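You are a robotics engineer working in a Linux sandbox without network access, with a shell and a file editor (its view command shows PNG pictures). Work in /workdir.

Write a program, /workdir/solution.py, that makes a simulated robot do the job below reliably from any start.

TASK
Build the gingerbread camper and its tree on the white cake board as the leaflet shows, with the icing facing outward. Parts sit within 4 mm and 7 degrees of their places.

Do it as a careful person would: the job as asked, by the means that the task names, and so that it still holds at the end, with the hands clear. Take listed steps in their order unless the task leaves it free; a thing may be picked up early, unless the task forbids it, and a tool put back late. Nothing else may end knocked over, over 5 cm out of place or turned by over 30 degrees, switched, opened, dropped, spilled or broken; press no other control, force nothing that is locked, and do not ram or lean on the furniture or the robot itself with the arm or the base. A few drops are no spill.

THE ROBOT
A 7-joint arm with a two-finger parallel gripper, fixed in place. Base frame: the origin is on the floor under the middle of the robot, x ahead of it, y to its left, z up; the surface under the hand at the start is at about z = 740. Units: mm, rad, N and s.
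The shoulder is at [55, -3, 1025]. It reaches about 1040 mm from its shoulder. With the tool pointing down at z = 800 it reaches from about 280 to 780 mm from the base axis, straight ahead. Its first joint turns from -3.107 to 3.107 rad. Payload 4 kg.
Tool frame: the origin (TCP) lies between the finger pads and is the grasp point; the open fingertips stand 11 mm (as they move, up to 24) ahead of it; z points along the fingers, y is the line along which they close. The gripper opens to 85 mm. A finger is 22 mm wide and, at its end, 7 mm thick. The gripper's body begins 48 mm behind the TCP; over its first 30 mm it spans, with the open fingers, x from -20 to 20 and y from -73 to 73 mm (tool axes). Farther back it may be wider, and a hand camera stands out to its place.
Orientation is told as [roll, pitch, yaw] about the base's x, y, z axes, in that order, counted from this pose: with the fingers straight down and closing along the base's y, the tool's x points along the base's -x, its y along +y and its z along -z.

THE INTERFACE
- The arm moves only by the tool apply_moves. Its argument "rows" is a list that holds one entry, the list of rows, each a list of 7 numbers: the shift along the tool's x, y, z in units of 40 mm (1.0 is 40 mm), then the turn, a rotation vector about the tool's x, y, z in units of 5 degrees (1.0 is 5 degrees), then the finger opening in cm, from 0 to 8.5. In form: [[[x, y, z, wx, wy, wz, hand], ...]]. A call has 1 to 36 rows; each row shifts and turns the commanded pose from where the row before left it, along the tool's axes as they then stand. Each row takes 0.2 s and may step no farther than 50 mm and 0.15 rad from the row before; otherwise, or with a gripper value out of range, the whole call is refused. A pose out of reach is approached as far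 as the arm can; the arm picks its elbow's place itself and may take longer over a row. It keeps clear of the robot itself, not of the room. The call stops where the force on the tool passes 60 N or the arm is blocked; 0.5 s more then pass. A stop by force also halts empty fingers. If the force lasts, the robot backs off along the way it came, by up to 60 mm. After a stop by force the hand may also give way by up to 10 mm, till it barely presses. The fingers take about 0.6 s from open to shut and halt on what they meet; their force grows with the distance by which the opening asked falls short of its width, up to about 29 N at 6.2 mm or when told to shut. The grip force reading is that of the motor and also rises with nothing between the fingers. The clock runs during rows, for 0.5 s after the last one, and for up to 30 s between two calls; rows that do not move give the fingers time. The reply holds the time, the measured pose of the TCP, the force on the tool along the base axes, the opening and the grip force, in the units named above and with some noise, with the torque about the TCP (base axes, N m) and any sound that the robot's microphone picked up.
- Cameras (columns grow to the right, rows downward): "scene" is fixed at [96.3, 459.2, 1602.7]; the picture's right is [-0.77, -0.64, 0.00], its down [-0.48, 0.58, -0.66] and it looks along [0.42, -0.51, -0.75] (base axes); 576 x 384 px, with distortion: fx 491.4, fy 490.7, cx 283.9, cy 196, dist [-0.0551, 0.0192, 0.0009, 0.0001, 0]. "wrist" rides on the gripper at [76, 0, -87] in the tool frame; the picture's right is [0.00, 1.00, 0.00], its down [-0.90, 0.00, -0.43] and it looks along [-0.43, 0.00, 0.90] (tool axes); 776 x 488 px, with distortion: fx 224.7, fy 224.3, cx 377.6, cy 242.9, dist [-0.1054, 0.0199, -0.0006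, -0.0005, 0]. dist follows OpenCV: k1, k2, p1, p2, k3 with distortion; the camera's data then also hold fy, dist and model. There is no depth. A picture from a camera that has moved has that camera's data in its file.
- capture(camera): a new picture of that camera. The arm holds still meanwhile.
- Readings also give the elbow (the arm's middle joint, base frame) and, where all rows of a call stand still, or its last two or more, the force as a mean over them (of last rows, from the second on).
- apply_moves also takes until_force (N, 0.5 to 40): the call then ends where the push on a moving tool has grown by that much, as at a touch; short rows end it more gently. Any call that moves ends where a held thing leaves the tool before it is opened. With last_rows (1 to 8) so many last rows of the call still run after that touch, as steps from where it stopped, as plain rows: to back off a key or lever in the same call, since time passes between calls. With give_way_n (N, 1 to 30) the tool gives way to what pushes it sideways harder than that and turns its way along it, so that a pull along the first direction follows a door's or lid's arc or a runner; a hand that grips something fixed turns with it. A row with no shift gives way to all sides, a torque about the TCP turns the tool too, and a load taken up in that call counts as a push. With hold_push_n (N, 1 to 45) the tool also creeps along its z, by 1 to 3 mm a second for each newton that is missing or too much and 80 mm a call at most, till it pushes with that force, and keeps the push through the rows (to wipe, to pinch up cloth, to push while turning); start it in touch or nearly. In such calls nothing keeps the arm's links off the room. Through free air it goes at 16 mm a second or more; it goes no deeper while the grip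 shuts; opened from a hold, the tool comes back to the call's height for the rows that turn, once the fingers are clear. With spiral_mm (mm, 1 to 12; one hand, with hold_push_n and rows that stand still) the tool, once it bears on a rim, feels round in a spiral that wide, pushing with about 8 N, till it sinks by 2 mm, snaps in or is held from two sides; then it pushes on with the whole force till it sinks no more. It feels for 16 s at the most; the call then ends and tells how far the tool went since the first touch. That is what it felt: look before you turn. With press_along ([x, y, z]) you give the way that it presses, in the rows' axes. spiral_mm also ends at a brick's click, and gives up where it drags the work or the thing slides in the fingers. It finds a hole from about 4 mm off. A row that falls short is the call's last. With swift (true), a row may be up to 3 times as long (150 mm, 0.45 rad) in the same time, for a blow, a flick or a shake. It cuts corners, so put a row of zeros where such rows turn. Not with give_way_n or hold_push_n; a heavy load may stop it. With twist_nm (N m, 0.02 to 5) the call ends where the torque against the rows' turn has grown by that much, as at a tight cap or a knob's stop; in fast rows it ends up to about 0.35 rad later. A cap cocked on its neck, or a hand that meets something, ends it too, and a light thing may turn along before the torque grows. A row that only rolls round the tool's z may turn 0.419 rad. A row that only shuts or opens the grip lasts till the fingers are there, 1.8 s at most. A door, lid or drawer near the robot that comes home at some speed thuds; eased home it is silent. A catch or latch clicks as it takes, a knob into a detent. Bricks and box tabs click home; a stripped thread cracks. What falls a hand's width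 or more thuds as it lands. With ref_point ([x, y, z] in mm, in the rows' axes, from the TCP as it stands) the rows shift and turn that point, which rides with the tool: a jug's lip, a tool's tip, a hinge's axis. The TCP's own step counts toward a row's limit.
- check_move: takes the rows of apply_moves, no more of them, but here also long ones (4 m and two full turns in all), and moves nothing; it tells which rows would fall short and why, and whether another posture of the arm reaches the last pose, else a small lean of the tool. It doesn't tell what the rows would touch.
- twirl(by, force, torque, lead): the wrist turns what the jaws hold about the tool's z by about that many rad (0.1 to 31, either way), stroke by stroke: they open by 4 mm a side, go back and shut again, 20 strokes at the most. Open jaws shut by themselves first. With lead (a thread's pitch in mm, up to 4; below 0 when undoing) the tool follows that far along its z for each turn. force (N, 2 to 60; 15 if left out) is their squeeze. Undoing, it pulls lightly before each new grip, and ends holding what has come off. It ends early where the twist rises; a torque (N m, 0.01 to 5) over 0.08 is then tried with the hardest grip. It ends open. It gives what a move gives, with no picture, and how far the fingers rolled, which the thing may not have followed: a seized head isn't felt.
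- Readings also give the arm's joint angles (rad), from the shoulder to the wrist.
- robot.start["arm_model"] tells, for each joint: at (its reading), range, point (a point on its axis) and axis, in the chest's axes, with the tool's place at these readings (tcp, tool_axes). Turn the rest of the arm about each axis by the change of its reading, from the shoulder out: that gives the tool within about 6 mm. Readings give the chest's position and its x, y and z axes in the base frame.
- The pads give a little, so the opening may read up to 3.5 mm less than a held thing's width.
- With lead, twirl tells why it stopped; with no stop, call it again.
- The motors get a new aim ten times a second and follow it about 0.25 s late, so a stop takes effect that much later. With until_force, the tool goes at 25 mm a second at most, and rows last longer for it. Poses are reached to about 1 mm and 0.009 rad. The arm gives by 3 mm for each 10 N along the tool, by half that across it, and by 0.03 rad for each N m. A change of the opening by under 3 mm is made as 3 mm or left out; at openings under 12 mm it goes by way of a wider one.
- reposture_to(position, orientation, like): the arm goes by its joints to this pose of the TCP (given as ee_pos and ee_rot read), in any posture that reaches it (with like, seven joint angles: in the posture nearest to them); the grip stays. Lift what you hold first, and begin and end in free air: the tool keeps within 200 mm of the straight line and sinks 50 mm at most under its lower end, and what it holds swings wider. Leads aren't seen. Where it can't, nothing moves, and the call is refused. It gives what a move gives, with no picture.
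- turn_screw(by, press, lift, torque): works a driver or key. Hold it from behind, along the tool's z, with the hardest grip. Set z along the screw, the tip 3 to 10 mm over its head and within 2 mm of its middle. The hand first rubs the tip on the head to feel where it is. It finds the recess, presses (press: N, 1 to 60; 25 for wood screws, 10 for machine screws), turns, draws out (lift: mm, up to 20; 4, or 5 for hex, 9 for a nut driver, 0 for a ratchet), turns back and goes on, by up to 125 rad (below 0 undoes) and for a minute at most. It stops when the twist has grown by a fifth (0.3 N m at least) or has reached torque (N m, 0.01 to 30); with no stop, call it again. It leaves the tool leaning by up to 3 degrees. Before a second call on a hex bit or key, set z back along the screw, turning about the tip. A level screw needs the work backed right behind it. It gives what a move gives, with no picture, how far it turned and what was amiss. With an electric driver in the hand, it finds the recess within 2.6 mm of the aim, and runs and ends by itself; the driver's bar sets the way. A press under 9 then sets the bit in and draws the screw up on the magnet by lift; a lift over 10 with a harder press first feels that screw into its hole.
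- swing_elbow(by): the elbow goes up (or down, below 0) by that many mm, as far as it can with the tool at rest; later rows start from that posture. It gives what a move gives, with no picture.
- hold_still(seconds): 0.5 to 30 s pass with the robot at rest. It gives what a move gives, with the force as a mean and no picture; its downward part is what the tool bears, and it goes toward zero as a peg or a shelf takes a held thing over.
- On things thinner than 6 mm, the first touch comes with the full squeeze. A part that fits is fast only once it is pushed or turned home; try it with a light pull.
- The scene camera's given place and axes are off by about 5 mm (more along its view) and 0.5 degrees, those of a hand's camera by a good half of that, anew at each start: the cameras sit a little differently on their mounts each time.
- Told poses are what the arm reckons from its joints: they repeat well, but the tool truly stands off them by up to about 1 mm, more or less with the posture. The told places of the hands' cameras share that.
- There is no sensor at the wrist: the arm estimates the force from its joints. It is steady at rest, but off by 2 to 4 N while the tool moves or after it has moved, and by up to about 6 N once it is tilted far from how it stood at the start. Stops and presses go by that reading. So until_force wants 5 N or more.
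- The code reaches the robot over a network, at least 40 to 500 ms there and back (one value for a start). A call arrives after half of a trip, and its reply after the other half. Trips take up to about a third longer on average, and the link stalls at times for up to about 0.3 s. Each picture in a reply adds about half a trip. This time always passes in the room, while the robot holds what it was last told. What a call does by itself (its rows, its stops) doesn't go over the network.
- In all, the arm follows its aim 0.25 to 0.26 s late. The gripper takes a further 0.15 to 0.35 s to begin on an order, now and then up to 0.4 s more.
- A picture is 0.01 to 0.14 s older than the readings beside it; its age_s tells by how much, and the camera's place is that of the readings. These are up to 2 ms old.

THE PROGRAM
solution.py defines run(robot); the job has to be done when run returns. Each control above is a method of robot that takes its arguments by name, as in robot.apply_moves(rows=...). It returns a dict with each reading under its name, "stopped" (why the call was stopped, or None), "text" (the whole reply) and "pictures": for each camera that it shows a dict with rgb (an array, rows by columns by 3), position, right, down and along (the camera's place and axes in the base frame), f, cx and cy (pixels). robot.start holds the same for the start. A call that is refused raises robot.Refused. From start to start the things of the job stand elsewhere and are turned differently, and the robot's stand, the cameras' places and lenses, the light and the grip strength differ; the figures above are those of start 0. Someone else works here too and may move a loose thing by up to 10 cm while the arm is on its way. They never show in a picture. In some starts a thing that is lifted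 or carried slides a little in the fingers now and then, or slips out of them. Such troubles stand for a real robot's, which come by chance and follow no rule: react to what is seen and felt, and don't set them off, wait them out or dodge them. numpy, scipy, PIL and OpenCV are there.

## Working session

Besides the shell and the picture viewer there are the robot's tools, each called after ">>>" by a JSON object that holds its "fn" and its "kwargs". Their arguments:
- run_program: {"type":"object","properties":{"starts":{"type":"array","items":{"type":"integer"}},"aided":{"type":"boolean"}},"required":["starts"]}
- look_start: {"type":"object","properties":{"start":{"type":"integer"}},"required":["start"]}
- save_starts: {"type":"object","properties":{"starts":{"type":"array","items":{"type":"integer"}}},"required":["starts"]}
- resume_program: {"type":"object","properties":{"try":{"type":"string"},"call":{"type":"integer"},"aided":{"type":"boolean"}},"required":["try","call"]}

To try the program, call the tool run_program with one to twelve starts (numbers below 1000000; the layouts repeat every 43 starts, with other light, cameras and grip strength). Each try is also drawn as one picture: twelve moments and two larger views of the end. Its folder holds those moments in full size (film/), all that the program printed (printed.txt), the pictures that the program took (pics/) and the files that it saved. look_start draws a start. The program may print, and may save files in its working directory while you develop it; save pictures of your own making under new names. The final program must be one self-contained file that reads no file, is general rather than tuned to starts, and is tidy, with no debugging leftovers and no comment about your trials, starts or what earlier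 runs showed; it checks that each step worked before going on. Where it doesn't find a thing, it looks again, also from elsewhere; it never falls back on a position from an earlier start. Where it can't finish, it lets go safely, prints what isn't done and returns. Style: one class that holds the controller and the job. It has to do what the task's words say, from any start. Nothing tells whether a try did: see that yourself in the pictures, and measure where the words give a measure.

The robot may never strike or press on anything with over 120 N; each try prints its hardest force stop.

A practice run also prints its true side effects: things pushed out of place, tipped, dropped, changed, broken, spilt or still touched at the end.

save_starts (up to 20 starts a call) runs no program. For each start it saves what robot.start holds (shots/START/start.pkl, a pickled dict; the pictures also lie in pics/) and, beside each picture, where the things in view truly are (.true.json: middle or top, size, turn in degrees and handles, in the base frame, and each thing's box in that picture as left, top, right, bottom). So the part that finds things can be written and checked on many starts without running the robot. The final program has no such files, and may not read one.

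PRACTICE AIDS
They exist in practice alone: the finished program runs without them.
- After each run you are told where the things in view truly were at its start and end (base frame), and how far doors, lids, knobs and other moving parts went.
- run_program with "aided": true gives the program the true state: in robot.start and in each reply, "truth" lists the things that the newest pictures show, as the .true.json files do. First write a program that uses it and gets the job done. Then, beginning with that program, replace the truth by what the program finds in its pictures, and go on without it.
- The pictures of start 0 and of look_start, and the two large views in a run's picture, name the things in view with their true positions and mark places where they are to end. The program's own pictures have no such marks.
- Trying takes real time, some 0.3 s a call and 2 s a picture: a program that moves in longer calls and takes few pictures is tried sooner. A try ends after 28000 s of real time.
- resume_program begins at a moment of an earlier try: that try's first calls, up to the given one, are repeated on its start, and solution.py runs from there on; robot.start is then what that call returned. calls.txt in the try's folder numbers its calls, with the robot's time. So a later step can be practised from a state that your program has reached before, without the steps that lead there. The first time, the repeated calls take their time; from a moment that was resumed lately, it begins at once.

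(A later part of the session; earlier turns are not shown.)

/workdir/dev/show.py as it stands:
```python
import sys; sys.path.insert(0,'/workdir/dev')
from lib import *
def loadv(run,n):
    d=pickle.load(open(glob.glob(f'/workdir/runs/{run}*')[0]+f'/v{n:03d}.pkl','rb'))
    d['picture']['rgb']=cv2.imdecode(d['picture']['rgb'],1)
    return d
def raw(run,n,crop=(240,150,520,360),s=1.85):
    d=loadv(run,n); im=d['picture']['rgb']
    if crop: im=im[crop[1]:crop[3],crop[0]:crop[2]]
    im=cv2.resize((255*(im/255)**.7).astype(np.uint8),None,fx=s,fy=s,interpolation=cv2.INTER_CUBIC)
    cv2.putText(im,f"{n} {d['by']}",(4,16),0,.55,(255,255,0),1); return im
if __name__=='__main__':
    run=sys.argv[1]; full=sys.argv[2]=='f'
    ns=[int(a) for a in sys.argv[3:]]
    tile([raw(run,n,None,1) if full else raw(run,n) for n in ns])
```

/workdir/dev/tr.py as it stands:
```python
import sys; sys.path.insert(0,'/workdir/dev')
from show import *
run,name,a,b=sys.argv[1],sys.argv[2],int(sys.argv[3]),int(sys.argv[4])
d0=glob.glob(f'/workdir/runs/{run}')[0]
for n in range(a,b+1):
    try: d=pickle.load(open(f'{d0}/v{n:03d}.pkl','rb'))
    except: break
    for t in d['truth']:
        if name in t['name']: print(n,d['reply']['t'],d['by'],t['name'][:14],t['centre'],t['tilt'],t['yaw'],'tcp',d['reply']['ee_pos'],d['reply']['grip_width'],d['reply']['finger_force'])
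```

>>> {"fn": "run_program", "kwargs": {"starts": [44,45,46,47,48,49,50,51,52,53,54,55], "aided": true}}

```text
start 44: the program ran to its end; ended at 666 s after 402 calls; force stops 0; side effects: none; picture: runs/034_start44/film.png
truly, at the start (base frame, mm): slotted cake board middle [344.0, -504.0, 751.0], turned -34.0 degrees; door side cookie middle [495.0, -235.0, 801.0], turned -134.0 degrees; window side cookie middle [549.0, -287.0, 801.0], turned 46.0 degrees; end wall cookie middle [636.0, -305.0, 793.0], turned -134.0 degrees; chocolate wheel cookie middle [139.0, -564.0, 771.0], turned -133.0 degrees; end wall cookie middle [570.0, -374.0, 793.0], turned -134.0 degrees; chocolate wheel cookie middle [77.0, -632.0, 771.0], turned -133.0 degrees; roof cookie middle [198.0, -800.0, 751.0], turned -152.0 degrees; red gumdrop middle [37.0, -608.0, 772.0], turned -133.0 degrees; green gumdrop middle [112.0, -527.0, 772.0], turned -133.0 degrees; yellow gumdrop middle [75.0, -567.0, 772.0], turned -133.0 degrees; forked tree cookie middle [179.0, -602.0, 792.0], turned -133.0 degrees; pointed tree cookie middle [117.0, -669.0, 796.0], turned -133.0 degrees; small cookie holder middle [115.0, -605.0, 751.0], turned -133.0 degrees
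truly, at the end (base frame, mm): slotted cake board middle [344.0, -504.0, 751.0], turned -34.0 degrees; door side cookie middle [292.0, -514.0, 801.0], turned -35.0 degrees; window side cookie middle [334.0, -453.0, 801.0], turned 146.0 degrees; chocolate wheel cookie middle [325.0, -428.0, 771.0], turned 146.0 degrees; end wall cookie middle [262.0, -448.0, 793.0], turned -125.0 degrees; chocolate wheel cookie middle [266.0, -515.0, 771.0], turned 146.0 degrees; roof cookie middle [314.0, -483.0, 855.0], turned -34.0 degrees; red gumdrop middle [273.0, -455.0, 861.0], turned -94.0 degrees; green gumdrop middle [343.0, -530.0, 861.0], turned -125.0 degrees; yellow gumdrop middle [367.0, -493.0, 861.0], turned -93.0 degrees; forked tree cookie middle [421.0, -557.0, 792.0], turned -34.0 degrees; pointed tree cookie middle [420.0, -557.0, 809.0], turned -124.0 degrees; small cookie holder middle [115.0, -605.0, 751.0], turned -133.0 degrees; leaflet middle [577.0, -721.0, 873.0], turned -141.0 degrees; large cookie holder middle [549.0, -287.0, 751.0], turned -134.0 degrees

start 45: the program ran to its end; ended at 580 s after 441 calls; force stops 0; side effects: none; picture: runs/034_start45/film.png
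truly, at the start (base frame, mm): slotted cake board middle [521.0, -448.0, 751.0], turned -143.0 degrees; door side cookie middle [608.0, -79.0, 801.0], turned -140.0 degrees; window side cookie middle [656.0, -137.0, 801.0], turned 40.0 degrees; end wall cookie middle [742.0, -163.0, 793.0], turned -140.0 degrees; chocolate wheel cookie middle [277.0, -545.0, 771.0], turned -127.0 degrees; end wall cookie middle [668.0, -225.0, 793.0], turned -140.0 degrees; chocolate wheel cookie middle [221.0, -619.0, 771.0], turned -127.0 degrees; roof cookie middle [375.0, -306.0, 751.0], turned -174.0 degrees; red gumdrop middle [180.0, -599.0, 772.0], turned -127.0 degrees; green gumdrop middle [246.0, -511.0, 772.0], turned -127.0 degrees; yellow gumdrop middle [213.0, -555.0, 772.0], turned -127.0 degrees; forked tree cookie middle [321.0, -578.0, 792.0], turned -127.0 degrees; pointed tree cookie middle [265.0, -652.0, 796.0], turned -127.0 degrees; small cookie holder middle [257.0, -588.0, 751.0], turned -127.0 degrees
truly, at the end (base frame, mm): slotted cake board middle [521.0, -448.0, 751.0], turned -143.0 degrees; door side cookie middle [528.0, -397.0, 801.0], turned -143.0 degrees; window side cookie middle [572.0, -456.0, 801.0], turned 37.0 degrees; end wall cookie middle [501.0, -463.0, 793.0], turned -53.0 degrees; chocolate wheel cookie middle [536.0, -371.0, 771.0], turned -143.0 degrees; roof cookie middle [551.0, -426.0, 855.0], turned -143.0 degrees; red gumdrop middle [180.0, -599.0, 772.0], turned -127.0 degrees; green gumdrop middle [248.0, -511.0, 772.0], turned -130.0 degrees; yellow gumdrop middle [525.0, -475.0, 861.0], turned -114.0 degrees; forked tree cookie middle [321.0, -578.0, 792.0], turned -127.0 degrees; pointed tree cookie middle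 [265.0, -652.0, 796.0], turned -127.0 degrees; small cookie holder middle [257.0, -588.0, 751.0], turned -127.0 degrees
Not done: the green gumdrop could not be seated

start 46: the program ran to its end; ended at 553 s after 360 calls; force stops 0; side effects: none; picture: runs/034_start46/film.png
truly, at the start (base frame, mm): slotted cake board middle [350.0, -362.0, 751.0], turned -25.0 degrees; door side cookie middle [519.0, -175.0, 801.0], turned -134.0 degrees; window side cookie middle [573.0, -227.0, 801.0], turned 46.0 degrees; end wall cookie middle [660.0, -245.0, 793.0], turned -134.0 degrees; chocolate wheel cookie middle [66.0, -507.0, 771.0], turned -129.0 degrees; end wall cookie middle [593.0, -314.0, 793.0], turned -134.0 degrees; chocolate wheel cookie middle [9.0, -578.0, 771.0], turned -129.0 degrees; roof cookie middle [227.0, -627.0, 751.0], turned -166.0 degrees; red gumdrop middle [-32.0, -557.0, 772.0], turned -129.0 degrees; green gumdrop middle [37.0, -472.0, 772.0], turned -129.0 degrees; yellow gumdrop middle [3.0, -514.0, 772.0], turned -129.0 degrees; forked tree cookie middle [109.0, -541.0, 792.0], turned -129.0 degrees; pointed tree cookie middle [52.0, -613.0, 796.0], turned -129.0 degrees; leaflet middle [602.0, -522.0, 873.0], turned -139.0 degrees; large cookie holder middle [573.0, -227.0, 751.0], turned -134.0 degrees; small cookie holder middle [45.0, -549.0, 751.0], turned -129.0 degrees
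truly, at the end (base frame, mm): slotted cake board middle [350.0, -362.0, 751.0], turned -25.0 degrees; door side cookie middle [301.0, -379.0, 801.0], turned -25.0 degrees; window side cookie middle [333.0, -313.0, 801.0], turned 155.0 degrees; end wall cookie middle [261.0, -320.0, 793.0], turned -115.0 degrees; chocolate wheel cookie middle [274.0, -384.0, 771.0], turned 155.0 degrees; roof cookie middle [317.0, -347.0, 855.0], turned -25.0 degrees; red gumdrop middle [273.0, -326.0, 861.0], turned -86.0 degrees; green gumdrop middle [353.0, -389.0, 861.0], turned -83.0 degrees; yellow gumdrop middle [372.0, -349.0, 861.0], turned -84.0 degrees; forked tree cookie middle [435.0, -402.0, 792.0], turned -25.0 degrees; pointed tree cookie middle [435.0, -402.0, 809.0], turned -115.0 degrees; small cookie holder middle [45.0, -549.0, 751.0], turned -129.0 degrees; large cookie holder middle [573.0, -227.0, 751.0], turned -134.0 degrees

start 47: the program ran to its end; ended at 538 s after 350 calls; force stops 0; side effects: none; picture: runs/034_start47/film.png
truly, at the start (base frame, mm): slotted cake board middle [500.0, -84.0, 751.0], turned -82.0 degrees; door side cookie middle [430.0, 212.0, 801.0], turned -77.0 degrees; window side cookie middle [503.0, 229.0, 801.0], turned 103.0 degrees; end wall cookie middle [565.0, 293.0, 793.0], turned -77.0 degrees; chocolate wheel cookie middle [360.0, -340.0, 771.0], turned -86.0 degrees; end wall cookie middle [587.0, 199.0, 793.0], turned -77.0 degrees; chocolate wheel cookie middle [367.0, -432.0, 771.0], turned -86.0 degrees; roof cookie middle [563.0, -352.0, 751.0], turned 2.0 degrees; red gumdrop middle [323.0, -445.0, 772.0], turned -86.0 degrees; green gumdrop middle [315.0, -335.0, 772.0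], turned -86.0 degrees; yellow gumdrop middle [319.0, -390.0, 772.0], turned -86.0 degrees; forked tree cookie middle [415.0, -336.0, 792.0], turned -86.0 degrees; pointed tree cookie middle [422.0, -428.0, 796.0], turned -86.0 degrees; small cookie holder middle [374.0, -385.0, 751.0], turned -86.0 degrees
truly, at the end (base frame, mm): slotted cake board middle [500.0, -84.0, 751.0], turned -82.0 degrees; door side cookie middle [458.0, -53.0, 801.0], turned -82.0 degrees; window side cookie middle [531.0, -43.0, 801.0], turned 98.0 degrees; end wall cookie middle [504.0, -109.0, 793.0], turned 8.0 degrees; chocolate wheel cookie middle [543.0, -18.0, 771.0], turned -82.0 degrees; chocolate wheel cookie middle [439.0, -34.0, 771.0], turned -82.0 degrees; roof cookie middle [495.0, -48.0, 855.0], turned -82.0 degrees; red gumdrop middle [488.0, 1.0, 861.0], turned -21.0 degrees; green gumdrop middle [481.0, -101.0, 861.0], turned -52.0 degrees; yellow gumdrop middle [524.0, -95.0, 861.0], turned -51.0 degrees; forked tree cookie middle [513.0, -176.0, 792.0], turned -82.0 degrees; pointed tree cookie middle [513.0, -176.0, 809.0], turned 8.0 degrees; small cookie holder middle [374.0, -385.0, 751.0], turned -86.0 degrees; leaflet middle [793.0, -2.0, 873.0], turned -90.0 degrees; large cookie holder middle [503.0, 229.0, 751.0], turned -77.0 degrees

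start 48: the program ran to its end; ended at 487 s after 359 calls; force stops 0; side effects: none; picture: runs/034_start48/film.png
truly, at the start (base frame, mm): slotted cake board middle [433.0, -377.0, 751.0], turned -60.0 degrees; door side cookie middle [586.0, -123.0, 801.0], turned -146.0 degrees; window side cookie middle [628.0, -185.0, 801.0], turned 34.0 degrees; end wall cookie middle [710.0, -220.0, 793.0], turned -146.0 degrees; chocolate wheel cookie middle [211.0, -436.0, 771.0], turned -134.0 degrees; end wall cookie middle [630.0, -274.0, 793.0], turned -146.0 degrees; chocolate wheel cookie middle [147.0, -502.0, 771.0], turned -134.0 degrees; roof cookie middle [332.0, -661.0, 751.0], turned -44.0 degrees; red gumdrop middle [109.0, -477.0, 772.0], turned -134.0 degrees; green gumdrop middle [185.0, -398.0, 772.0], turned -134.0 degrees; yellow gumdrop middle [147.0, -437.0, 772.0], turned -134.0 degrees; forked tree cookie middle [251.0, -474.0, 792.0], turned -134.0 degrees; pointed tree cookie middle [187.0, -540.0, 796.0], turned -134.0 degrees; small cookie holder middle [187.0, -476.0, 751.0], turned -134.0 degrees
truly, at the end (base frame, mm): slotted cake board middle [433.0, -377.0, 751.0], turned -60.0 degrees; door side cookie middle [382.0, -363.0, 801.0], turned -60.0 degrees; window side cookie middle [447.0, -327.0, 801.0], turned 120.0 degrees; end wall cookie middle [383.0, -292.0, 793.0], turned -150.0 degrees; chocolate wheel cookie middle [357.0, -353.0, 771.0], turned -60.0 degrees; roof cookie middle [415.0, -345.0, 855.0], turned -60.0 degrees; red gumdrop middle [390.0, -302.0, 861.0], turned -90.0 degrees; green gumdrop middle [421.0, -400.0, 861.0], turned -121.0 degrees; yellow gumdrop middle [459.0, -378.0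, 861.0], turned -90.0 degrees; forked tree cookie middle [480.0, -458.0, 792.0], turned -60.0 degrees; pointed tree cookie middle [480.0, -459.0, 809.0], turned 30.0 degrees; small cookie holder middle [187.0, -476.0, 751.0], turned -134.0 degrees; leaflet middle [662.0, -561.0, 873.0], turned -129.0 degrees; large cookie holder middle [628.0, -185.0, 751.0], turned -146.0 degrees

start 49: the program ran to its end; ended at 522 s after 395 calls; force stops 0; side effects: none; picture: runs/034_start49/film.png
truly, at the start (base frame, mm): slotted cake board middle [436.0, -430.0, 751.0], turned -125.0 degrees; door side cookie middle [558.0, -131.0, 801.0], turned -143.0 degrees; window side cookie middle [603.0, -191.0, 801.0], turned 37.0 degrees; end wall cookie middle [687.0, -222.0, 793.0], turned -143.0 degrees; chocolate wheel cookie middle [183.0, -508.0, 771.0], turned -139.0 degrees; end wall cookie middle [610.0, -279.0, 793.0], turned -143.0 degrees; chocolate wheel cookie middle [113.0, -568.0, 771.0], turned -139.0 degrees; roof cookie middle [402.0, -765.0, 751.0], turned -173.0 degrees; red gumdrop middle [77.0, -540.0, 772.0], turned -139.0 degrees; green gumdrop middle [160.0, -468.0, 772.0], turned -139.0 degrees; yellow gumdrop middle [118.0, -504.0, 772.0], turned -139.0 degrees; forked tree cookie middle [218.0, -550.0, 792.0], turned -139.0 degrees; pointed tree cookie middle [148.0, -610.0, 796.0], turned -139.0 degrees; large cookie holder middle [603.0, -191.0, 751.0], turned -143.0 degrees
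truly, at the end (base frame, mm): slotted cake board middle [436.0, -430.0, 751.0], turned -125.0 degrees; door side cookie middle [427.0, -379.0, 801.0], turned -125.0 degrees; window side cookie middle [488.0, -422.0, 801.0], turned 55.0 degrees; end wall cookie middle [422.0, -451.0, 793.0], turned -35.0 degrees; chocolate wheel cookie middle [428.0, -352.0, 771.0], turned -125.0 degrees; roof cookie middle [458.0, -402.0, 855.0], turned -125.0 degrees; red gumdrop middle [486.0, -362.0, 861.0], turned -95.0 degrees; green gumdrop middle [411.0, -431.0, 861.0], turned -125.0 degrees; yellow gumdrop middle [446.0, -456.0, 861.0], turned -96.0 degrees; forked tree cookie middle [382.0, -506.0, 792.0], turned -125.0 degrees; pointed tree cookie middle [382.0, -506.0, 809.0], turned -35.0 degrees; small cookie holder middle [154.0, -546.0, 751.0], turned -139.0 degrees; leaflet middle [691.0, -581.0, 873.0], turned -145.0 degrees; large cookie holder middle [603.0, -191.0, 751.0], turned -143.0 degrees

start 50: the program ran to its end; ended at 634 s after 351 calls; force stops 0; side effects: none; picture: runs/034_start50/film.png
truly, at the start (base frame, mm): slotted cake board middle [405.0, -488.0, 751.0], turned 49.0 degrees; door side cookie middle [555.0, -206.0, 801.0], turned -127.0 degrees; window side cookie middle [615.0, -251.0, 801.0], turned 53.0 degrees; end wall cookie middle [704.0, -258.0, 793.0], turned -127.0 degrees; chocolate wheel cookie middle [103.0, -519.0, 771.0], turned -123.0 degrees; end wall cookie middle [646.0, -335.0, 793.0], turned -127.0 degrees; chocolate wheel cookie middle [53.0, -596.0, 771.0], turned -123.0 degrees; roof cookie middle [206.0, -742.0, 751.0], turned 131.0 degrees; red gumdrop middle [10.0, -580.0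, 772.0], turned -123.0 degrees; green gumdrop middle [70.0, -487.0, 772.0], turned -123.0 degrees; yellow gumdrop middle [40.0, -533.0, 772.0], turned -123.0 degrees; forked tree cookie middle [149.0, -549.0, 792.0], turned -123.0 degrees; pointed tree cookie middle [99.0, -626.0, 796.0], turned -123.0 degrees; small cookie holder middle [87.0, -563.0, 751.0], turned -123.0 degrees
truly, at the end (base frame, mm): slotted cake board middle [405.0, -488.0, 751.0], turned 49.0 degrees; door side cookie middle [408.0, -540.0, 801.0], turned 48.0 degrees; window side cookie middle [352.0, -492.0, 801.0], turned -132.0 degrees; chocolate wheel cookie middle [326.0, -498.0, 771.0], turned -132.0 degrees; end wall cookie middle [339.0, -563.0, 793.0], turned -41.0 degrees; roof cookie middle [380.0, -517.0, 855.0], turned 49.0 degrees; red gumdrop middle [347.0, -555.0, 861.0], turned -101.0 degrees; green gumdrop middle [430.0, -494.0, 861.0], turned -72.0 degrees; yellow gumdrop middle [397.0, -465.0, 861.0], turned -71.0 degrees; forked tree cookie middle [466.0, -418.0, 792.0], turned -131.0 degrees; pointed tree cookie middle [465.0, -419.0, 809.0], turned -41.0 degrees; leaflet middle [663.0, -598.0, 873.0], turned -129.0 degrees; small cookie holder middle [87.0, -563.0, 751.0], turned -123.0 degrees; large cookie holder middle [615.0, -251.0, 751.0], turned -127.0 degrees

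start 51: the program ran to its end; ended at 466 s after 352 calls; force stops 0; side effects: none; picture: runs/034_start51/film.png
truly, at the start (base frame, mm): slotted cake board middle [504.0, -127.0, 751.0], turned -163.0 degrees; door side cookie middle [403.0, 141.0, 801.0], turned -68.0 degrees; window side cookie middle [472.0, 169.0, 801.0], turned 112.0 degrees; end wall cookie middle [525.0, 241.0, 793.0], turned -68.0 degrees; chocolate wheel cookie middle [422.0, -399.0, 771.0], turned -76.0 degrees; end wall cookie middle [560.0, 152.0, 793.0], turned -68.0 degrees; chocolate wheel cookie middle [443.0, -488.0, 771.0], turned -76.0 degrees; roof cookie middle [628.0, -444.0, 751.0], turned 106.0 degrees; red gumdrop middle [402.0, -507.0, 772.0], turned -76.0 degrees; green gumdrop middle [376.0, -400.0, 772.0], turned -76.0 degrees; yellow gumdrop middle [389.0, -454.0, 772.0], turned -76.0 degrees; forked tree cookie middle [475.0, -386.0, 792.0], turned -76.0 degrees; pointed tree cookie middle [497.0, -475.0, 796.0], turned -76.0 degrees; small cookie holder middle [442.0, -441.0, 751.0], turned -76.0 degrees
truly, at the end (base frame, mm): slotted cake board middle [504.0, -127.0, 751.0], turned -163.0 degrees; door side cookie middle [528.0, -80.0, 801.0], turned -163.0 degrees; window side cookie middle [550.0, -151.0, 801.0], turned 17.0 degrees; end wall cookie middle [480.0, -134.0, 793.0], turned -73.0 degrees; chocolate wheel cookie middle [577.0, -159.0, 771.0], turned -163.0 degrees; roof cookie middle [540.0, -116.0, 855.0], turned -163.0 degrees; red gumdrop middle [589.0, -102.0, 861.0], turned -43.0 degrees; green gumdrop middle [487.0, -109.0, 861.0], turned -44.0 degrees; yellow gumdrop middle [498.0, -152.0, 861.0],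 turned -43.0 degrees; forked tree cookie middle [414.0, -154.0, 792.0], turned 17.0 degrees; pointed tree cookie middle [414.0, -154.0, 809.0], turned -73.0 degrees; small cookie holder middle [442.0, -441.0, 751.0], turned -76.0 degrees; leaflet middle [858.0, -191.0, 873.0], turned -84.0 degrees; large cookie holder middle [472.0, 169.0, 751.0], turned -68.0 degrees

start 52: the program ran to its end; ended at 521 s after 359 calls; force stops 0; side effects: none; picture: runs/034_start52/film.png
truly, at the start (base frame, mm): slotted cake board middle [312.0, -374.0, 751.0], turned -123.0 degrees; door side cookie middle [589.0, -191.0, 801.0], turned -137.0 degrees; window side cookie middle [640.0, -246.0, 801.0], turned 43.0 degrees; end wall cookie middle [727.0, -268.0, 793.0], turned -137.0 degrees; chocolate wheel cookie middle [121.0, -534.0, 771.0], turned -143.0 degrees; end wall cookie middle [656.0, -334.0, 793.0], turned -137.0 degrees; chocolate wheel cookie middle [47.0, -589.0, 771.0], turned -143.0 degrees; roof cookie middle [245.0, -727.0, 751.0], turned 106.0 degrees; red gumdrop middle [13.0, -558.0, 772.0], turned -143.0 degrees; green gumdrop middle [102.0, -492.0, 772.0], turned -143.0 degrees; yellow gumdrop middle [57.0, -525.0, 772.0], turned -143.0 degrees; forked tree cookie middle [154.0, -578.0, 792.0], turned -143.0 degrees; pointed tree cookie middle [80.0, -633.0, 796.0], turned -143.0 degrees; small cookie holder middle [90.0, -569.0, 751.0], turned -143.0 degrees
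truly, at the end (base frame, mm): slotted cake board middle [312.0, -374.0, 751.0], turned -123.0 degrees; door side cookie middle [301.0, -322.0, 801.0], turned -123.0 degrees; window side cookie middle [364.0, -362.0, 801.0], turned 57.0 degrees; end wall cookie middle [298.0, -395.0, 793.0], turned -33.0 degrees; chocolate wheel cookie middle [300.0, -296.0, 771.0], turned -123.0 degrees; roof cookie middle [331.0, -343.0, 855.0], turned -123.0 degrees; red gumdrop middle [358.0, -302.0, 861.0], turned -94.0 degrees; green gumdrop middle [285.0, -373.0, 861.0], turned -123.0 degrees; yellow gumdrop middle [323.0, -398.0, 861.0], turned -124.0 degrees; forked tree cookie middle [262.0, -452.0, 792.0], turned -123.0 degrees; pointed tree cookie middle [262.0, -452.0, 809.0], turned -33.0 degrees; small cookie holder middle [90.0, -569.0, 751.0], turned -143.0 degrees

start 53: the program ran to its end; ended at 494 s after 351 calls; force stops 0; side effects: none; picture: runs/034_start53/film.png
truly, at the start (base frame, mm): slotted cake board middle [239.0, -461.0, 751.0], turned -51.0 degrees; door side cookie middle [372.0, -181.0, 801.0], turned -143.0 degrees; window side cookie middle [417.0, -241.0, 801.0], turned 37.0 degrees; end wall cookie middle [501.0, -271.0, 793.0], turned -143.0 degrees; chocolate wheel cookie middle [37.0, -532.0, 771.0], turned -124.0 degrees; end wall cookie middle [425.0, -330.0, 793.0], turned -143.0 degrees; chocolate wheel cookie middle [-14.0, -609.0, 771.0], turned -124.0 degrees; roof cookie middle [147.0, -740.0, 751.0], turned -140.0 degrees; red gumdrop middle [-56.0, -591.0, 772.0], turned -124.0 degrees; green gumdrop middle [5.0, -500.0, 772.0], turned -124.0 degrees; yellow gumdrop middle [-26.0, -546.0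, 772.0], turned -124.0 degrees; forked tree cookie middle [83.0, -563.0, 792.0], turned -124.0 degrees; pointed tree cookie middle [32.0, -640.0, 796.0], turned -124.0 degrees; small cookie holder middle [20.0, -576.0, 751.0], turned -124.0 degrees
truly, at the end (base frame, mm): slotted cake board middle [239.0, -461.0, 751.0], turned -51.0 degrees; door side cookie middle [187.0, -456.0, 801.0], turned -51.0 degrees; window side cookie middle [244.0, -409.0, 801.0], turned 129.0 degrees; chocolate wheel cookie middle [242.0, -382.0, 771.0], turned 129.0 degrees; end wall cookie middle [176.0, -384.0, 793.0], turned -141.0 degrees; roof cookie middle [216.0, -433.0, 855.0], turned -50.0 degrees; red gumdrop middle [185.0, -394.0, 861.0], turned -110.0 degrees; green gumdrop middle [231.0, -485.0, 861.0], turned -110.0 degrees; yellow gumdrop middle [265.0, -457.0, 861.0], turned -110.0 degrees; forked tree cookie middle [298.0, -533.0, 792.0], turned -50.0 degrees; pointed tree cookie middle [298.0, -533.0, 809.0], turned -141.0 degrees; small cookie holder middle [20.0, -576.0, 751.0], turned -124.0 degrees; leaflet middle [497.0, -622.0, 873.0], turned -130.0 degrees; large cookie holder middle [417.0, -241.0, 751.0], turned -143.0 degrees

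start 54: the program ran to its end; ended at 652 s after 364 calls; force stops 0; side effects: none; picture: runs/034_start54/film.png
truly, at the start (base frame, mm): slotted cake board middle [295.0, -442.0, 751.0], turned 121.0 degrees; door side cookie middle [428.0, -181.0, 801.0], turned -110.0 degrees; window side cookie middle [499.0, -207.0, 801.0], turned 70.0 degrees; end wall cookie middle [586.0, -188.0, 793.0], turned -110.0 degrees; chocolate wheel cookie middle [83.0, -540.0, 771.0], turned -119.0 degrees; end wall cookie middle [553.0, -278.0, 793.0], turned -110.0 degrees; chocolate wheel cookie middle [38.0, -621.0, 771.0], turned -119.0 degrees; roof cookie middle [222.0, -725.0, 751.0], turned 43.0 degrees; red gumdrop middle [-5.0, -607.0, 772.0], turned -119.0 degrees; green gumdrop middle [48.0, -510.0, 772.0], turned -119.0 degrees; yellow gumdrop middle [21.0, -559.0, 772.0], turned -119.0 degrees; forked tree cookie middle [131.0, -567.0, 792.0], turned -119.0 degrees; pointed tree cookie middle [87.0, -647.0, 796.0], turned -119.0 degrees; large cookie holder middle [499.0, -207.0, 751.0], turned -110.0 degrees; camping bowl middle [675.0, -96.0, 764.0], turned -135.0 degrees; camping bowl middle [679.0, 49.0, 764.0], turned -135.0 degrees
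truly, at the end (base frame, mm): slotted cake board middle [295.0, -442.0, 751.0], turned 121.0 degrees; door side cookie middle [345.0, -455.0, 801.0], turned 121.0 degrees; window side cookie middle [282.0, -494.0, 801.0], turned -59.0 degrees; end wall cookie middle [282.0, -421.0, 793.0], turned -149.0 degrees; chocolate wheel cookie middle [280.0, -520.0, 771.0], turned 121.0 degrees; roof cookie middle [314.0, -474.0, 855.0], turned 121.0 degrees; red gumdrop middle [339.0, -517.0, 861.0], turned -88.0 degrees; green gumdrop middle [306.0, -420.0, 861.0], turned -88.0 degrees; yellow gumdrop middle [269.0, -443.0, 861.0], turned -88.0 degrees; forked tree cookie middle [247.0, -363.0, 792.0], turned -59.0 degrees; pointed tree cookie middle [247.0, -363.0, 809.0], turned -148.0 degrees; small cookie holder middle [69.0, -585.0, 751.0], turned -119.0 degrees; leaflet middle [610.0, -642.0, 873.0], turned -139.0 degrees; large cookie holder middle [499.0, -207.0, 751.0], turned -110.0 degrees

start 55: the program ran to its end; ended at 559 s after 363 calls; force stops 0; side effects: none; picture: runs/034_start55/film.png
truly, at the start (base frame, mm): slotted cake board middle [296.0, -442.0, 751.0], turned 128.0 degrees; door side cookie middle [478.0, -114.0, 801.0], turned -125.0 degrees; window side cookie middle [539.0, -157.0, 801.0], turned 55.0 degrees; end wall cookie middle [628.0, -162.0, 793.0], turned -125.0 degrees; chocolate wheel cookie middle [138.0, -550.0, 771.0], turned -147.0 degrees; end wall cookie middle [572.0, -240.0, 793.0], turned -125.0 degrees; chocolate wheel cookie middle [61.0, -601.0, 771.0], turned -147.0 degrees; roof cookie middle [246.0, -731.0, 751.0], turned -135.0 degrees; red gumdrop middle [29.0, -568.0,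 772.0], turned -147.0 degrees; green gumdrop middle [121.0, -508.0, 772.0], turned -147.0 degrees; yellow gumdrop middle [75.0, -538.0, 772.0], turned -147.0 degrees; forked tree cookie middle [168.0, -596.0, 792.0], turned -147.0 degrees; pointed tree cookie middle [91.0, -647.0, 796.0], turned -147.0 degrees; small cookie holder middle [105.0, -584.0, 751.0], turned -147.0 degrees
truly, at the end (base frame, mm): slotted cake board middle [298.0, -512.0, 751.0], turned 127.0 degrees; door side cookie middle [350.0, -519.0, 801.0], turned 127.0 degrees; window side cookie middle [291.0, -564.0, 801.0], turned -52.0 degrees; end wall cookie middle [283.0, -492.0, 793.0], turned -143.0 degrees; chocolate wheel cookie middle [292.0, -590.0, 771.0], turned 127.0 degrees; chocolate wheel cookie middle [375.0, -527.0, 771.0], turned 127.0 degrees; roof cookie middle [321.0, -543.0, 855.0], turned 127.0 degrees; red gumdrop middle [351.0, -583.0, 861.0], turned -115.0 degrees; green gumdrop middle [309.0, -490.0, 861.0], turned -114.0 degrees; yellow gumdrop middle [274.0, -516.0, 861.0], turned -114.0 degrees; forked tree cookie middle [242.0, -438.0, 792.0], turned -53.0 degrees; pointed tree cookie middle [243.0, -439.0, 809.0], turned -143.0 degrees; small cookie holder middle [105.0, -584.0, 751.0], turned -147.0 degrees; leaflet middle [592.0, -578.0, 873.0], turned -124.0 degrees
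```

```bash
cd /workdir && python3 dev/judge.py '034_*' | cut -c1-220; sed -n '/STEP green/,$p' runs/034_start45/log.txt | cut -c1-150 | head -50; python3 dev/tr.py 034_start45 green 74 92
```

```text
034_start44 OK worst 1.5 closings 53 maxF 3.8 views 106
034_start45 BAD green off 276 yaw 0 tilt 0; red gum off 467 yaw 0 tilt 0; forked off 146 yaw 16 tilt 0; pointed off 235 yaw 74 tilt 0 worst 466.7 closings 77 maxF 7.1 views 91
     [green gumdrop] stopped: stopped in row 1: the held thing left the tool; the commanded pose is now the measured one [ 0.  -0.  16.8 -0.2 -0.   0. ] [1.3, 1.3, -1.3] 0.0
     [green gumdrop] LOST at lift
     [green gumdrop] PICK FAILED
     [green gumdrop] PICK FAILED
     [green gumdrop] PICK FAILED
     [green gumdrop] PICK FAILED
     [green gumdrop] PICK FAILED
     [green gumdrop] PICK FAILED
     [green gumdrop] PICK FAILED
     [green gumdrop] PICK FAILED
034_start46 OK worst 2.0 closings 28 maxF 4.7 views 108
034_start47 OK worst 1.4 closings 29 maxF 5.4 views 107
034_start48 OK worst 1.5 closings 26 maxF 5.4 views 106
034_start49 OK worst 3.3 closings 45 maxF 20.8 views 110
     [green gumdrop] stopped: stopped in row 2: the held thing left the tool; the commanded pose is now the measured one [-0.2  0.  14.7  0.2 -0.  -0.3] [1.3, 0.1, -2.0] 0.0
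     [green gumdrop] LOST at lift
     [green gumdrop] PICK FAILED
     in-hand: [(77, 'green gumdrop', [1.4, -0.3, 3.3], 0)]
034_start50 OK worst 1.6 closings 25 maxF 6.8 views 106
034_start51 OK worst 2.0 closings 21 maxF 7.3 views 106
034_start52 OK worst 1.7 closings 27 maxF 4.5 views 106
034_start53 OK worst 1.0 closings 23 maxF 5.9 views 106
034_start54 OK worst 1.3 closings 25 maxF 6.2 views 106
034_start55 OK worst 2.1 closings 29 maxF 4.8 views 108
STEP green gumdrop 392.6
   plan green gumdrop: cost 0.0 heading 60 pitch 0 lean 0 goal 1 stretch -185 -93
   v74 fit small holder: [ 0.05 -0.01  0.13] +-[0.08 0.07 0.06] share 0.78 n 294 colour 0.86 area 63314
   v74 fit green gumdrop: [-0.31 -0.06] +-[0.24 0.25] share 0.67 n 35 colour 0.82 area 579
   v75 fit green gumdrop: [-0.15 -0.11] +-[0.21 0.26] share 0.73 n 36 colour 0.79 area 919
   grip asked 15.85 gap 16.7 force 0.4 [1.4, 1.3, -1.2]
   grip asked 15.48 gap 16.1 force 7.1 [1.5, 1.3, -1.3]
   closed 16.1 7.1 [1.5, 1.3, -1.3] [ 0.18  0.03  0.09 -0.17 -0.    0.03]
   v76 fit green gumdrop: [-0.49  0.03  1.36 -2.33] +-[1.48 0.33 1.95 2.64] share 0.68 n 17 colour 0.55 area 829
   stopped: stopped in row 1: the held thing left the tool; the commanded pose is now the measured one [ 0.  -0.  16.8 -0.2 -0.   0. ] [1.3, 1.3, -1.3
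   lifted 15.6 0.0 [1.3, 1.3, -1.3]
   v77 fit green gumdrop: [ 0.29  0.03  1.83 -3.22] +-[1.38 0.31 1.89 2.26] share 0.67 n 21 colour 0.58 area 821
   LOST at lift
   PICK FAILED
   plan green gumdrop: cost 0.0 heading 60 pitch 0 lean 0 goal 1 stretch -186 -93
   v78 fit small holder: [ 0.03  0.03 -0.04] +-[0.07 0.07 0.06] share 0.78 n 308 colour 0.86 area 63484
   v78 fit green gumdrop: [ 0.16 -0.26] +-[0.25 0.27] share 0.81 n 41 colour 0.78 area 584
   v79 fit green gumdrop: [0.01 0.38] +-[0.22 0.25] share 0.74 n 35 colour 0.73 area 926
   grip asked 15.85 gap 16.1 force 0.0 [2.2, 0.7, -1.3]
   grip asked 15.48 gap 16.1 force 0.0 [2.2, 0.6, -1.3]
   grip asked 15.38 gap 15.6 force 1.2 [2.2, 0.7, -1.3]
   grip asked 15.30 gap 15.6 force 0.1 [2.2, 0.7, -1.2]
   grip asked 15.25 gap 15.6 force 0.1 [2.2, 0.6, -1.3]
   grip asked 15.25 gap 15.6 force 0.0 [2.2, 0.7, -1.2]
   PICK FAILED
   plan green gumdrop: cost 0.0 heading 60 pitch 0 lean 0 goal 1 stretch -186 -93
   v80 fit small holder: [ 0.08 -0.01  0.03] +-[0.07 0.07 0.07] share 0.76 n 301 colour 0.86 area 63892
   v80 fit green gumdrop: [ 0.25 -0.03] +-[0.28 0.29] share 0.85 n 45 colour 0.79 area 571
   v81 fit green gumdrop: [ 0.09 -0.08] +-[0.22 0.22] share 0.85 n 48 colour 0.72 area 939
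   grip asked 15.85 gap 15.6 force 0.1 [1.0, -1.0, 0.1]
   grip asked 15.48 gap 15.6 force 0.0 [0.8, -0.2, -0.2]
   grip asked 15.38 gap 15.6 force 0.1 [0.8, -0.2, -0.3]
   grip asked 15.30 gap 15.6 force 0.0 [0.8, -0.1, -0.2]
   grip asked 15.25 gap 15.6 force 0.8 [0.8, -0.2, -0.3]
   grip asked 15.25 gap 15.6 force 0.5 [0.7, -0.2, -0.2]
   PICK FAILED
   plan green gumdrop: cost 0.0 heading 60 pitch 0 lean 0 goal 1 stretch -186 -93
   v82 fit small holder: [-0.06  0.08 -0.06] +-[0.08 0.07 0.06] share 0.75 n 291 colour 0.85 area 63104
   v82 fit green gumdrop: [-0.25  0.26] +-[0.26 0.31] share 0.81 n 38 colour 0.77 area 576
   v83 fit green gumdrop: [ 0.03 -0.07] +-[0.21 0.22] share 0.79 n 46 colour 0.71 area 933
   grip asked 15.85 gap 15.6 force 0.0 [1.0, 0.9, -0.9]
   grip asked 15.48 gap 15.6 force 0.0 [1.1, 1.0, -1.0]
   grip asked 15.38 gap 15.6 force 0.1 [1.1, 1.0, -1.0]
   grip asked 15.30 gap 15.6 force 0.1 [1.0, 1.0, -1.0]
   grip asked 15.25 gap 15.6 force 0.1 [1.1, 1.0, -0.9]
   grip asked 15.25 gap 15.6 force 0.0 [1.0, 1.1, -0.9]
   PICK FAILED
   plan green gumdrop: cost 0.0 heading 60 pitch 0 lean 0 goal 1 stretch -185 -93
   v84 fit small holder: [-0.04 -0.21  0.03] +-[0.08 0.07 0.06] share 0.77 n 302 colour 0.84 area 63818
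   v84 fit green gumdrop: [ 0.15 -0.02] +-[0.3  0.28] share 0.77 n 33 colour 0.75 area 584
74 397.0 pick green gumdrop [246.0, -511.0, 772.0] 0 -127.0 tcp [246.4, -511.1, 827.0] 30.4 0.1
75 403.0 pick green gumdrop [246.0, -511.0, 772.0] 0 -127.0 tcp [246.5, -510.9, 792.2] 30.4 0.0
76 407.1 pick green gumdrop [247.0, -511.0, 772.0] 0 -127.0 tcp [246.4, -510.8, 792.1] 16.1 7.1
77 408.2 pick green gumdrop [246.0, -511.0, 772.0] 0 -127.0 tcp [246.5, -510.7, 793.2] 15.6 0.0
78 413.0 pick green gumdrop [246.0, -511.0, 772.0] 0 -127.0 tcp [245.7, -509.9, 827.2] 29.9 0.1
79 419.1 pick green gumdrop [246.0, -511.0, 772.0] 0 -127.0 tcp [245.7, -510.3, 792.0] 29.9 0.2
80 436.8 pick green gumdrop [246.0, -511.0, 772.0] 0 -128.0 tcp [245.8, -510.0, 826.6] 30.8 0.0
81 442.9 pick green gumdrop [246.0, -511.0, 772.0] 0 -128.0 tcp [246.3, -510.4, 792.1] 30.8 0.0
82 460.8 pick green gumdrop [247.0, -511.0, 772.0] 0 -129.0 tcp [246.0, -510.4, 827.4] 30.4 0.1
83 467.1 pick green gumdrop [247.0, -511.0, 772.0] 0 -129.0 tcp [246.1, -510.4, 792.0] 30.4 0.1
84 485.1 pick green gumdrop [247.0, -511.0, 772.0] 0 -129.0 tcp [245.9, -510.9, 826.7] 30.8 0.0
85 491.2 pick green gumdrop [247.0, -511.0, 772.0] 0 -129.0 tcp [245.7, -510.9, 792.0] 30.4 0.1
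86 509.3 pick green gumdrop [247.0, -511.0, 772.0] 0 -129.0 tcp [246.5, -510.4, 827.2] 30.8 0.0
87 515.4 pick green gumdrop [247.0, -511.0, 772.0] 0 -129.0 tcp [246.9, -511.0, 792.2] 30.8 0.0
88 534.0 pick green gumdrop [247.0, -511.0, 772.0] 0 -129.0 tcp [246.4, -510.7, 827.0] 30.8 0.0
89 538.4 pick green gumdrop [247.0, -511.0, 772.0] 0 -129.0 tcp [246.7, -510.6, 792.4] 30.8 0.1
90 556.6 pick green gumdrop [247.0, -511.0, 772.0] 0 -129.0 tcp [247.0, -510.5, 827.0] 30.8 0.1
91 562.6 pick green gumdrop [247.0, -511.0, 772.0] 0 -129.0 tcp [246.6, -510.9, 792.6] 30.8 0.1
```

```bash
cd /workdir && sed -n '/STEP green/,/STEP red/p' runs/034_start49/log.txt | cut -c1-170 | head -40; python3 dev/tr.py 034_start49 green 74 84;  for d in runs/02[56]_* runs/034_*; do echo -n "$(basename $d): "; sed -n '/STEP yellow/,/STEP forked/p' $d/log.txt | grep -E "grip asked|STEP" | head -24| awk '{ if ($1=="grip") printf "[%s %s] ",$5,$7; else printf " | " }'; echo; done
```

```text
STEP green gumdrop 360.7
   plan green gumdrop: cost 0.1 heading 60 pitch 0 lean 0 goal 0 stretch -251 -156
   v74 fit small holder: [-0.23  0.39  0.09] +-[0.08 0.08 0.06] share 0.74 n 284 colour 0.90 area 68959
   v74 fit green gumdrop: [-0.21 -0.3 ] +-[0.24 0.28] share 0.73 n 39 colour 0.84 area 635
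   v75 fit green gumdrop: [0.14 0.16] +-[0.19 0.22] share 0.62 n 31 colour 0.80 area 1022
   grip asked 15.85 gap 16.7 force 1.0 [1.7, 0.1, -1.0]
   grip asked 15.48 gap 15.5 force 20.8 [1.8, 0.2, -1.0]
   closed 15.5 20.8 [1.8, 0.2, -1.0] [-0.01 -0.11  0.19  0.17 -0.   -0.31]
   v76 fit green gumdrop: [ 0.79 -0.04  0.53 -0.48] +-[1.75 0.38 2.22 3.52] share 0.53 n 13 colour 0.65 area 949
   stopped: stopped in row 2: the held thing left the tool; the commanded pose is now the measured one [-0.2  0.  14.7  0.2 -0.  -0.3] [1.3, 0.1, -2.0] 0.0
   lifted 17.1 0.0 [1.3, 0.1, -2.0]
   v77 fit green gumdrop: [ 1.29  0.16  3.14 -3.61] +-[1.46 0.27 1.97 2.68] share 0.70 n 23 colour 0.66 area 934
   LOST at lift
   PICK FAILED
   plan green gumdrop: cost 0.1 heading 60 pitch 0 lean 0 goal 0 stretch -251 -156
   v78 fit small holder: [ 0.5   0.08 -0.01] +-[0.08 0.08 0.07] share 0.76 n 285 colour 0.90 area 68667
   v78 fit green gumdrop: [-0.29  0.03] +-[0.21 0.29] share 0.77 n 45 colour 0.83 area 629
   v79 fit green gumdrop: [-0.28 -0.34] +-[0.19 0.23] share 0.74 n 39 colour 0.81 area 1015
   grip asked 15.85 gap 16.1 force 0.9 [0.7, -0.5, -0.5]
   grip asked 15.48 gap 16.1 force 1.7 [0.5, -0.6, -0.6]
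   grip asked 15.38 gap 16.4 force 0.2 [0.6, -0.5, -0.7]
   grip asked 15.30 gap 16.1 force 1.3 [0.6, -0.6, -0.6]
   grip asked 15.25 gap 16.1 force 1.9 [0.6, -0.6, -0.6]
   closed 16.1 1.9 [0.6, -0.6, -0.6] [-0.78 -0.04  0.05 -0.11  0.   -0.1 ]
   v80 fit green gumdrop: [-0.09  0.04  1.32 -2.57] +-[1.39 0.32 1.86 2.51] share 0.72 n 17 colour 0.66 area 912
   lifted 16.1 1.6 [0.7, 0.3, -1.1]
   v81 fit green gumdrop: [-0.47  0.14  1.69 -2.75] +-[1.37 0.26 1.82 2.35] share 0.71 n 21 colour 0.70 area 952
   v82 fit cake board: [-0.18 -0.44 -0.1 ] +-[0.07 0.05 0.04] share 0.79 n 843 colour 0.84 area 45465
   v82 fit roof: [0.28 0.19 0.07] +-[0.08 0.07 0.08] share 0.76 n 534 colour 0.78 area 20124
   v82 fit green gumdrop: [-0.42 -0.11  0.67 -1.42] +-[1.44 0.33 2.06 1.97] share 0.55 n 17 colour 0.66 area 983
   v83 fit cake board: [-0.33  0.3   0.05] +-[0.06 0.04 0.04] share 0.76 n 778 colour 0.84 area 52753
   v83 fit roof: [ 0.23  0.14 -0.03] +-[0.08 0.06 0.07] share 0.72 n 492 colour 0.78 area 22658
   v83 fit green gumdrop: [-0.42 -0.07  0.74 -2.22] +-[1.48 0.36 2.03 2.49] share 0.67 n 18 colour 0.64 area 979
   v84 fit green gumdrop: [ 0.26 -0.17  0.65  0.67] +-[1.74 0.35 2.22 3.41] share 0.53 n 15 colour 0.62 area 925
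   seated [-0.09 -0.02 -0.01] [0.9, 0.9, -0.1] 16.1 1.7
   v85 fit green gumdrop: [-0.01  0.06 -0.43 -1.08  1.19  0.45] +-[0.79 1.03 2.28 2.14 1.94 2.71] share 0.48 n 31 colour 0.83 area 586
STEP red gumdrop 409.4
74 364.6 pick green gumdrop [160.0, -468.0, 772.0] 0 -139.0 tcp [158.5, -467.1, 826.8] 30.1 0.1
75 370.2 pick green gumdrop [160.0, -468.0, 772.0] 0 -139.0 tcp [159.6, -466.9, 792.2] 30.1 0.2
76 373.9 pick green gumdrop [160.0, -468.0, 772.0] 0 -139.0 tcp [159.6, -466.9, 792.1] 15.5 20.8
77 374.9 pick green gumdrop [160.0, -468.0, 772.0] 0 -139.0 tcp [159.4, -466.7, 795.6] 17.1 0.0
78 379.3 pick green gumdrop [160.0, -468.0, 772.0] 0 -139.0 tcp [159.0, -467.3, 826.8] 30.7 0.1
79 384.2 pick green gumdrop [160.0, -468.0, 772.0] 0 -139.0 tcp [159.1, -467.3, 792.2] 30.7 0.1
80 395.4 pick green gumdrop [160.0, -468.0, 772.0] 0 -139.0 tcp [159.3, -466.4, 792.2] 16.1 1.9
81 397.5 pick green gumdrop [160.0, -469.0, 790.0] 0 -139.0 tcp [159.1, -466.9, 810.6] 16.1 1.6
82 401.5 place green gumdrop [410.0, -430.0, 890.0] 0 -126.0 tcp [409.7, -428.5, 910.1] 16.1 2.1
83 402.8 place green gumdrop [410.0, -430.0, 869.0] 0 -126.0 tcp [409.1, -428.5, 888.9] 16.1 2.0
84 405.8 place green gumdrop [411.0, -431.0, 861.0] 0 -126.0 tcp [409.6, -429.1, 881.2] 16.1 1.7
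025_start0:  | [16.3 1.8] [16.3 2.7]  | [16.3 0.9] [16.3 2.2] [16.3 2.8]  | [16.3 1.2] [16.3 1.8] [16.3 2.3] [16.3 2.6]  | 
025_start1:  | [16.3 1.9] [16.3 3.1]  | [16.3 0.8] [16.3 2.7]  | [16.3 1.0] [16.3 2.0] [16.3 2.9]  | 
025_start10:  | [16.3 2.2] [16.3 2.5]  | [16.3 0.4] [16.3 3.0]  | [16.3 1.4] [16.3 2.8]  | 
025_start11:  | [16.4 2.2] [16.4 2.3] [16.4 3.6]  | [16.4 1.7] [16.4 3.1]  | [16.4 1.7] [16.4 2.6]  | 
025_start12:  | [16.4 1.9] [16.4 3.1] 
025_start13:  | [16.5 1.7] [16.5 3.1]  | [16.5 1.7] [16.5 2.7]  | [16.5 1.1] [16.5 2.4] [16.5 3.0]  | 
025_start17:  | [15.6 0.0] [15.6 0.0] [15.6 0.0] [15.6 0.1] [15.6 0.1] [15.6 0.0] [15.6 0.5] [15.6 0.0] [15.6 0.1] [15.6 0.0] [15.6 2.0]  | [16.3 0.9] [16.3 2.4] [16.3 2.9]  | [16.3 1.0] [16.3 3.2]  | 
025_start7:  | [16.5 1.3] [16.5 1.4] [16.5 1.5] [16.5 2.3] [16.5 1.9]  | [16.8 1.0] [16.5 1.3] [16.5 1.5] [16.5 2.1] [16.5 2.0]  | [16.8 0.5] [16.5 1.8] [16.5 1.9] [16.5 1.5] [16.5 1.9]  | 
026_start12:  | [16.4 1.9] [16.4 3.2]  | [16.4 2.1] [16.4 3.3]  | [16.4 0.5] [16.4 2.7]  | 
026_start14:  | [16.4 1.0] [16.4 2.0] [16.4 3.1]  | [16.4 1.0] [16.4 2.7]  | [16.4 1.0] [16.4 2.5]  | 
026_start15:  | [16.5 2.0] [16.5 3.5]  | [16.5 2.1] [16.5 3.1]  | [16.5 0.7] [16.5 2.5]  | 
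026_start16:  | [16.4 1.1] [16.4 1.2] [16.4 1.9] [16.4 2.2] [16.4 2.2]  | [16.8 1.0] [16.4 1.3] [16.4 1.9] [16.4 2.2] [16.4 1.9]  | [16.4 0.3] [16.4 1.6] [16.4 2.0] [16.4 1.3] [16.4 2.2]  | 
026_start18:  | [16.3 1.8] [16.3 3.2]  | [16.3 1.6] [16.3 2.8]  | [16.3 1.5] [16.3 2.4] [16.3 3.3]  | 
026_start19:  | [16.5 1.3] [16.5 1.9] [16.5 2.0] [16.5 1.5] [16.5 2.2]  | [16.8 1.1] [16.5 1.2] [16.5 1.7] [16.5 2.4] [16.5 2.1]  | [16.5 2.3] [16.5 2.1] [16.5 1.7] [16.5 2.0] [16.5 1.4] [16.5 1.9]  | 
026_start2:  | [16.3 1.2] [16.3 2.1] [16.3 2.4] [16.3 2.4] [16.3 2.7]  | [16.3 0.7] [16.3 2.5]  | [16.6 0.5] [16.3 2.1] [16.3 2.5]  | 
026_start3:  | [16.3 1.6] [16.3 2.4] [16.3 3.4]  | [16.3 1.6] [16.3 2.6]  | [16.3 1.1] [16.3 2.3] [16.3 2.8]  | 
026_start4:  | [16.3 1.4] [16.3 2.1] [16.3 2.1] [16.3 1.7] [16.3 1.9]  | [16.3 1.4] [16.3 1.1] [16.3 1.4] [16.3 2.3] [16.3 2.3]  | [16.3 0.4] [16.3 1.3] [16.3 2.0] [16.3 1.6] [16.3 2.2]  | 
026_start43:  | [16.5 1.9] [16.5 3.4]  | [16.5 1.8] [16.5 2.8]  | [16.5 1.6] [16.5 2.7]  | 
026_start8:  | [16.5 2.0] [16.5 2.3] [16.5 2.3] [16.5 2.8]  | [16.5 1.4] [16.5 2.3] [16.5 3.0]  | [16.5 0.9] [16.5 1.6] [16.5 2.7]  | 
026_start9:  | [16.3 1.3] [16.3 2.5]  | [16.3 1.2] [16.3 3.0]  | [16.3 1.7] [16.3 2.8]  | 
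034_start44:  | [16.3 1.0] [16.3 2.0] [16.3 2.1] [16.3 1.7] [16.3 2.2]  | [16.6 0.3] [16.3 1.7] [16.3 1.4] [16.3 2.3] [16.3 2.1]  | [16.3 0.7] [16.3 1.6] [16.3 2.3] [16.3 2.2] [16.3 1.5] [16.3 1.8]  | 
034_start45:  | [16.5 1.4] [16.5 2.2] [16.5 2.5]  | [16.7 0.4] [16.1 7.1] [16.1 0.0] [16.1 0.0] [15.6 1.2] [15.6 0.1] [15.6 0.1] [15.6 0.0] [15.6 0.1] [15.6 0.0] [15.6 0.1] [15.6 0.0] [15.6 0.8] [15.6 0.5] [15.6 0.0] [15.6 0.0] [15.6 0.1] [15.6 0.1] [15.6 0.1] 
034_start46:  | [16.4 1.4] [16.4 2.5]  | [16.4 1.4] [16.4 1.9] [16.4 2.0] [16.4 2.4] [16.4 2.4]  | [16.4 1.3] [16.4 2.2] [16.4 2.2] [16.4 3.0]  | 
034_start47:  | [16.4 2.2] [16.4 2.4] [16.4 2.8]  | [16.4 1.1] [16.4 2.6]  | [16.4 0.8] [16.4 2.6]  | 
034_start48:  | [16.3 1.9] [16.3 2.3] [16.3 2.1] [16.3 2.6]  | [16.3 1.4] [16.3 2.8]  | [16.3 1.2] [16.3 2.1] [16.3 1.8] [16.3 2.6]  | 
034_start49:  | [16.4 0.5] [16.4 1.8] [16.4 2.1] [16.4 2.4] [16.4 2.3]  | [16.7 1.0] [15.5 20.8] [16.1 0.9] [16.1 1.7] [16.4 0.2] [16.1 1.3] [16.1 1.9]  | [16.4 1.4] [16.4 1.7] [16.4 2.1] [16.4 1.8] [16.4 1.8]  | 
034_start50:  | [16.4 2.4] [16.4 2.7]  | [16.4 1.8] [16.4 2.1] [16.4 2.6]  | [16.4 1.3] [16.4 2.3] [16.4 2.9]  | 
034_start51:  | [16.4 1.7] [16.4 2.7]  | [16.4 1.0] [16.4 2.6]  | [16.4 1.5] [16.4 2.8]  | 
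034_start52:  | [16.3 1.5] [16.3 2.3] [16.3 2.7]  | [16.3 1.3] [16.3 1.8] [16.3 1.7] [16.3 2.9]  | [16.3 1.1] [16.3 1.8] [16.3 2.6]  | 
034_start53:  | [16.4 1.2] [16.4 2.2] [16.4 2.8]  | [16.4 1.4] [16.4 2.1] [16.4 2.9]  | [16.4 0.4] [16.4 2.1] [16.4 2.9]  | 
034_start54:  | [16.3 1.3] [16.3 2.8]  | [16.3 1.3] [16.3 2.7]  | [16.3 0.5] [16.3 2.1] [16.3 2.6]  | 
034_start55:  | [16.5 1.3] [16.5 1.7] [16.5 1.9] [16.5 2.5]  | [16.8 1.1] [16.5 2.0] [16.5 2.0] [16.5 2.8]  | [16.5 1.0] [16.5 1.7] [16.5 2.2] [16.5 1.7] [16.5 2.1]  | 
```

```bash
cd /workdir && for d in runs/0[012]*; do n=$(wc -l < $d/solution.py); if [ $n -lt 200 ]; then echo "$d $n $(wc -l < $d/printed.txt)"; fi; done; ls dev
```

```text
runs/003_start0 48 39
runs/004_start0 83 107
runs/006_start0 14 66
runs/007_start0 11 12
runs/008_start0 15 19
runs/009_start0 18 13
runs/010_start0 19 9
runs/011_start0 16 20
runs/012_start0 18 34
runs/013_start0 16 34
runs/017_start0 15 9
runs/018_start4 15 9
runs/019_start0 15 9
runs/020_start4 15 9
runs/022_start0 8 5
runs/023_start10 19 0
runs/024_start10 7 19
runs/027_start19 12 3
runs/028_start19 12 3
runs/029_start19 14 13
b1.py
b2.py
b3.py
b4.py
base.py
bundle.py
c_job_v1.py
gap.py
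geo.py
ih.py
judge.py
leaf.py
lib.py
mk.sh
replay.py
show.py
t1.py
t2.py
t3.py
t4.py
t5.py
t6.py
t7.py
t8.py
t9.py
tl.py
tr.py
truth.pybash: runs/002_start1/solution.py: No such file or directory
bash: [: -lt: unary operator expected
```

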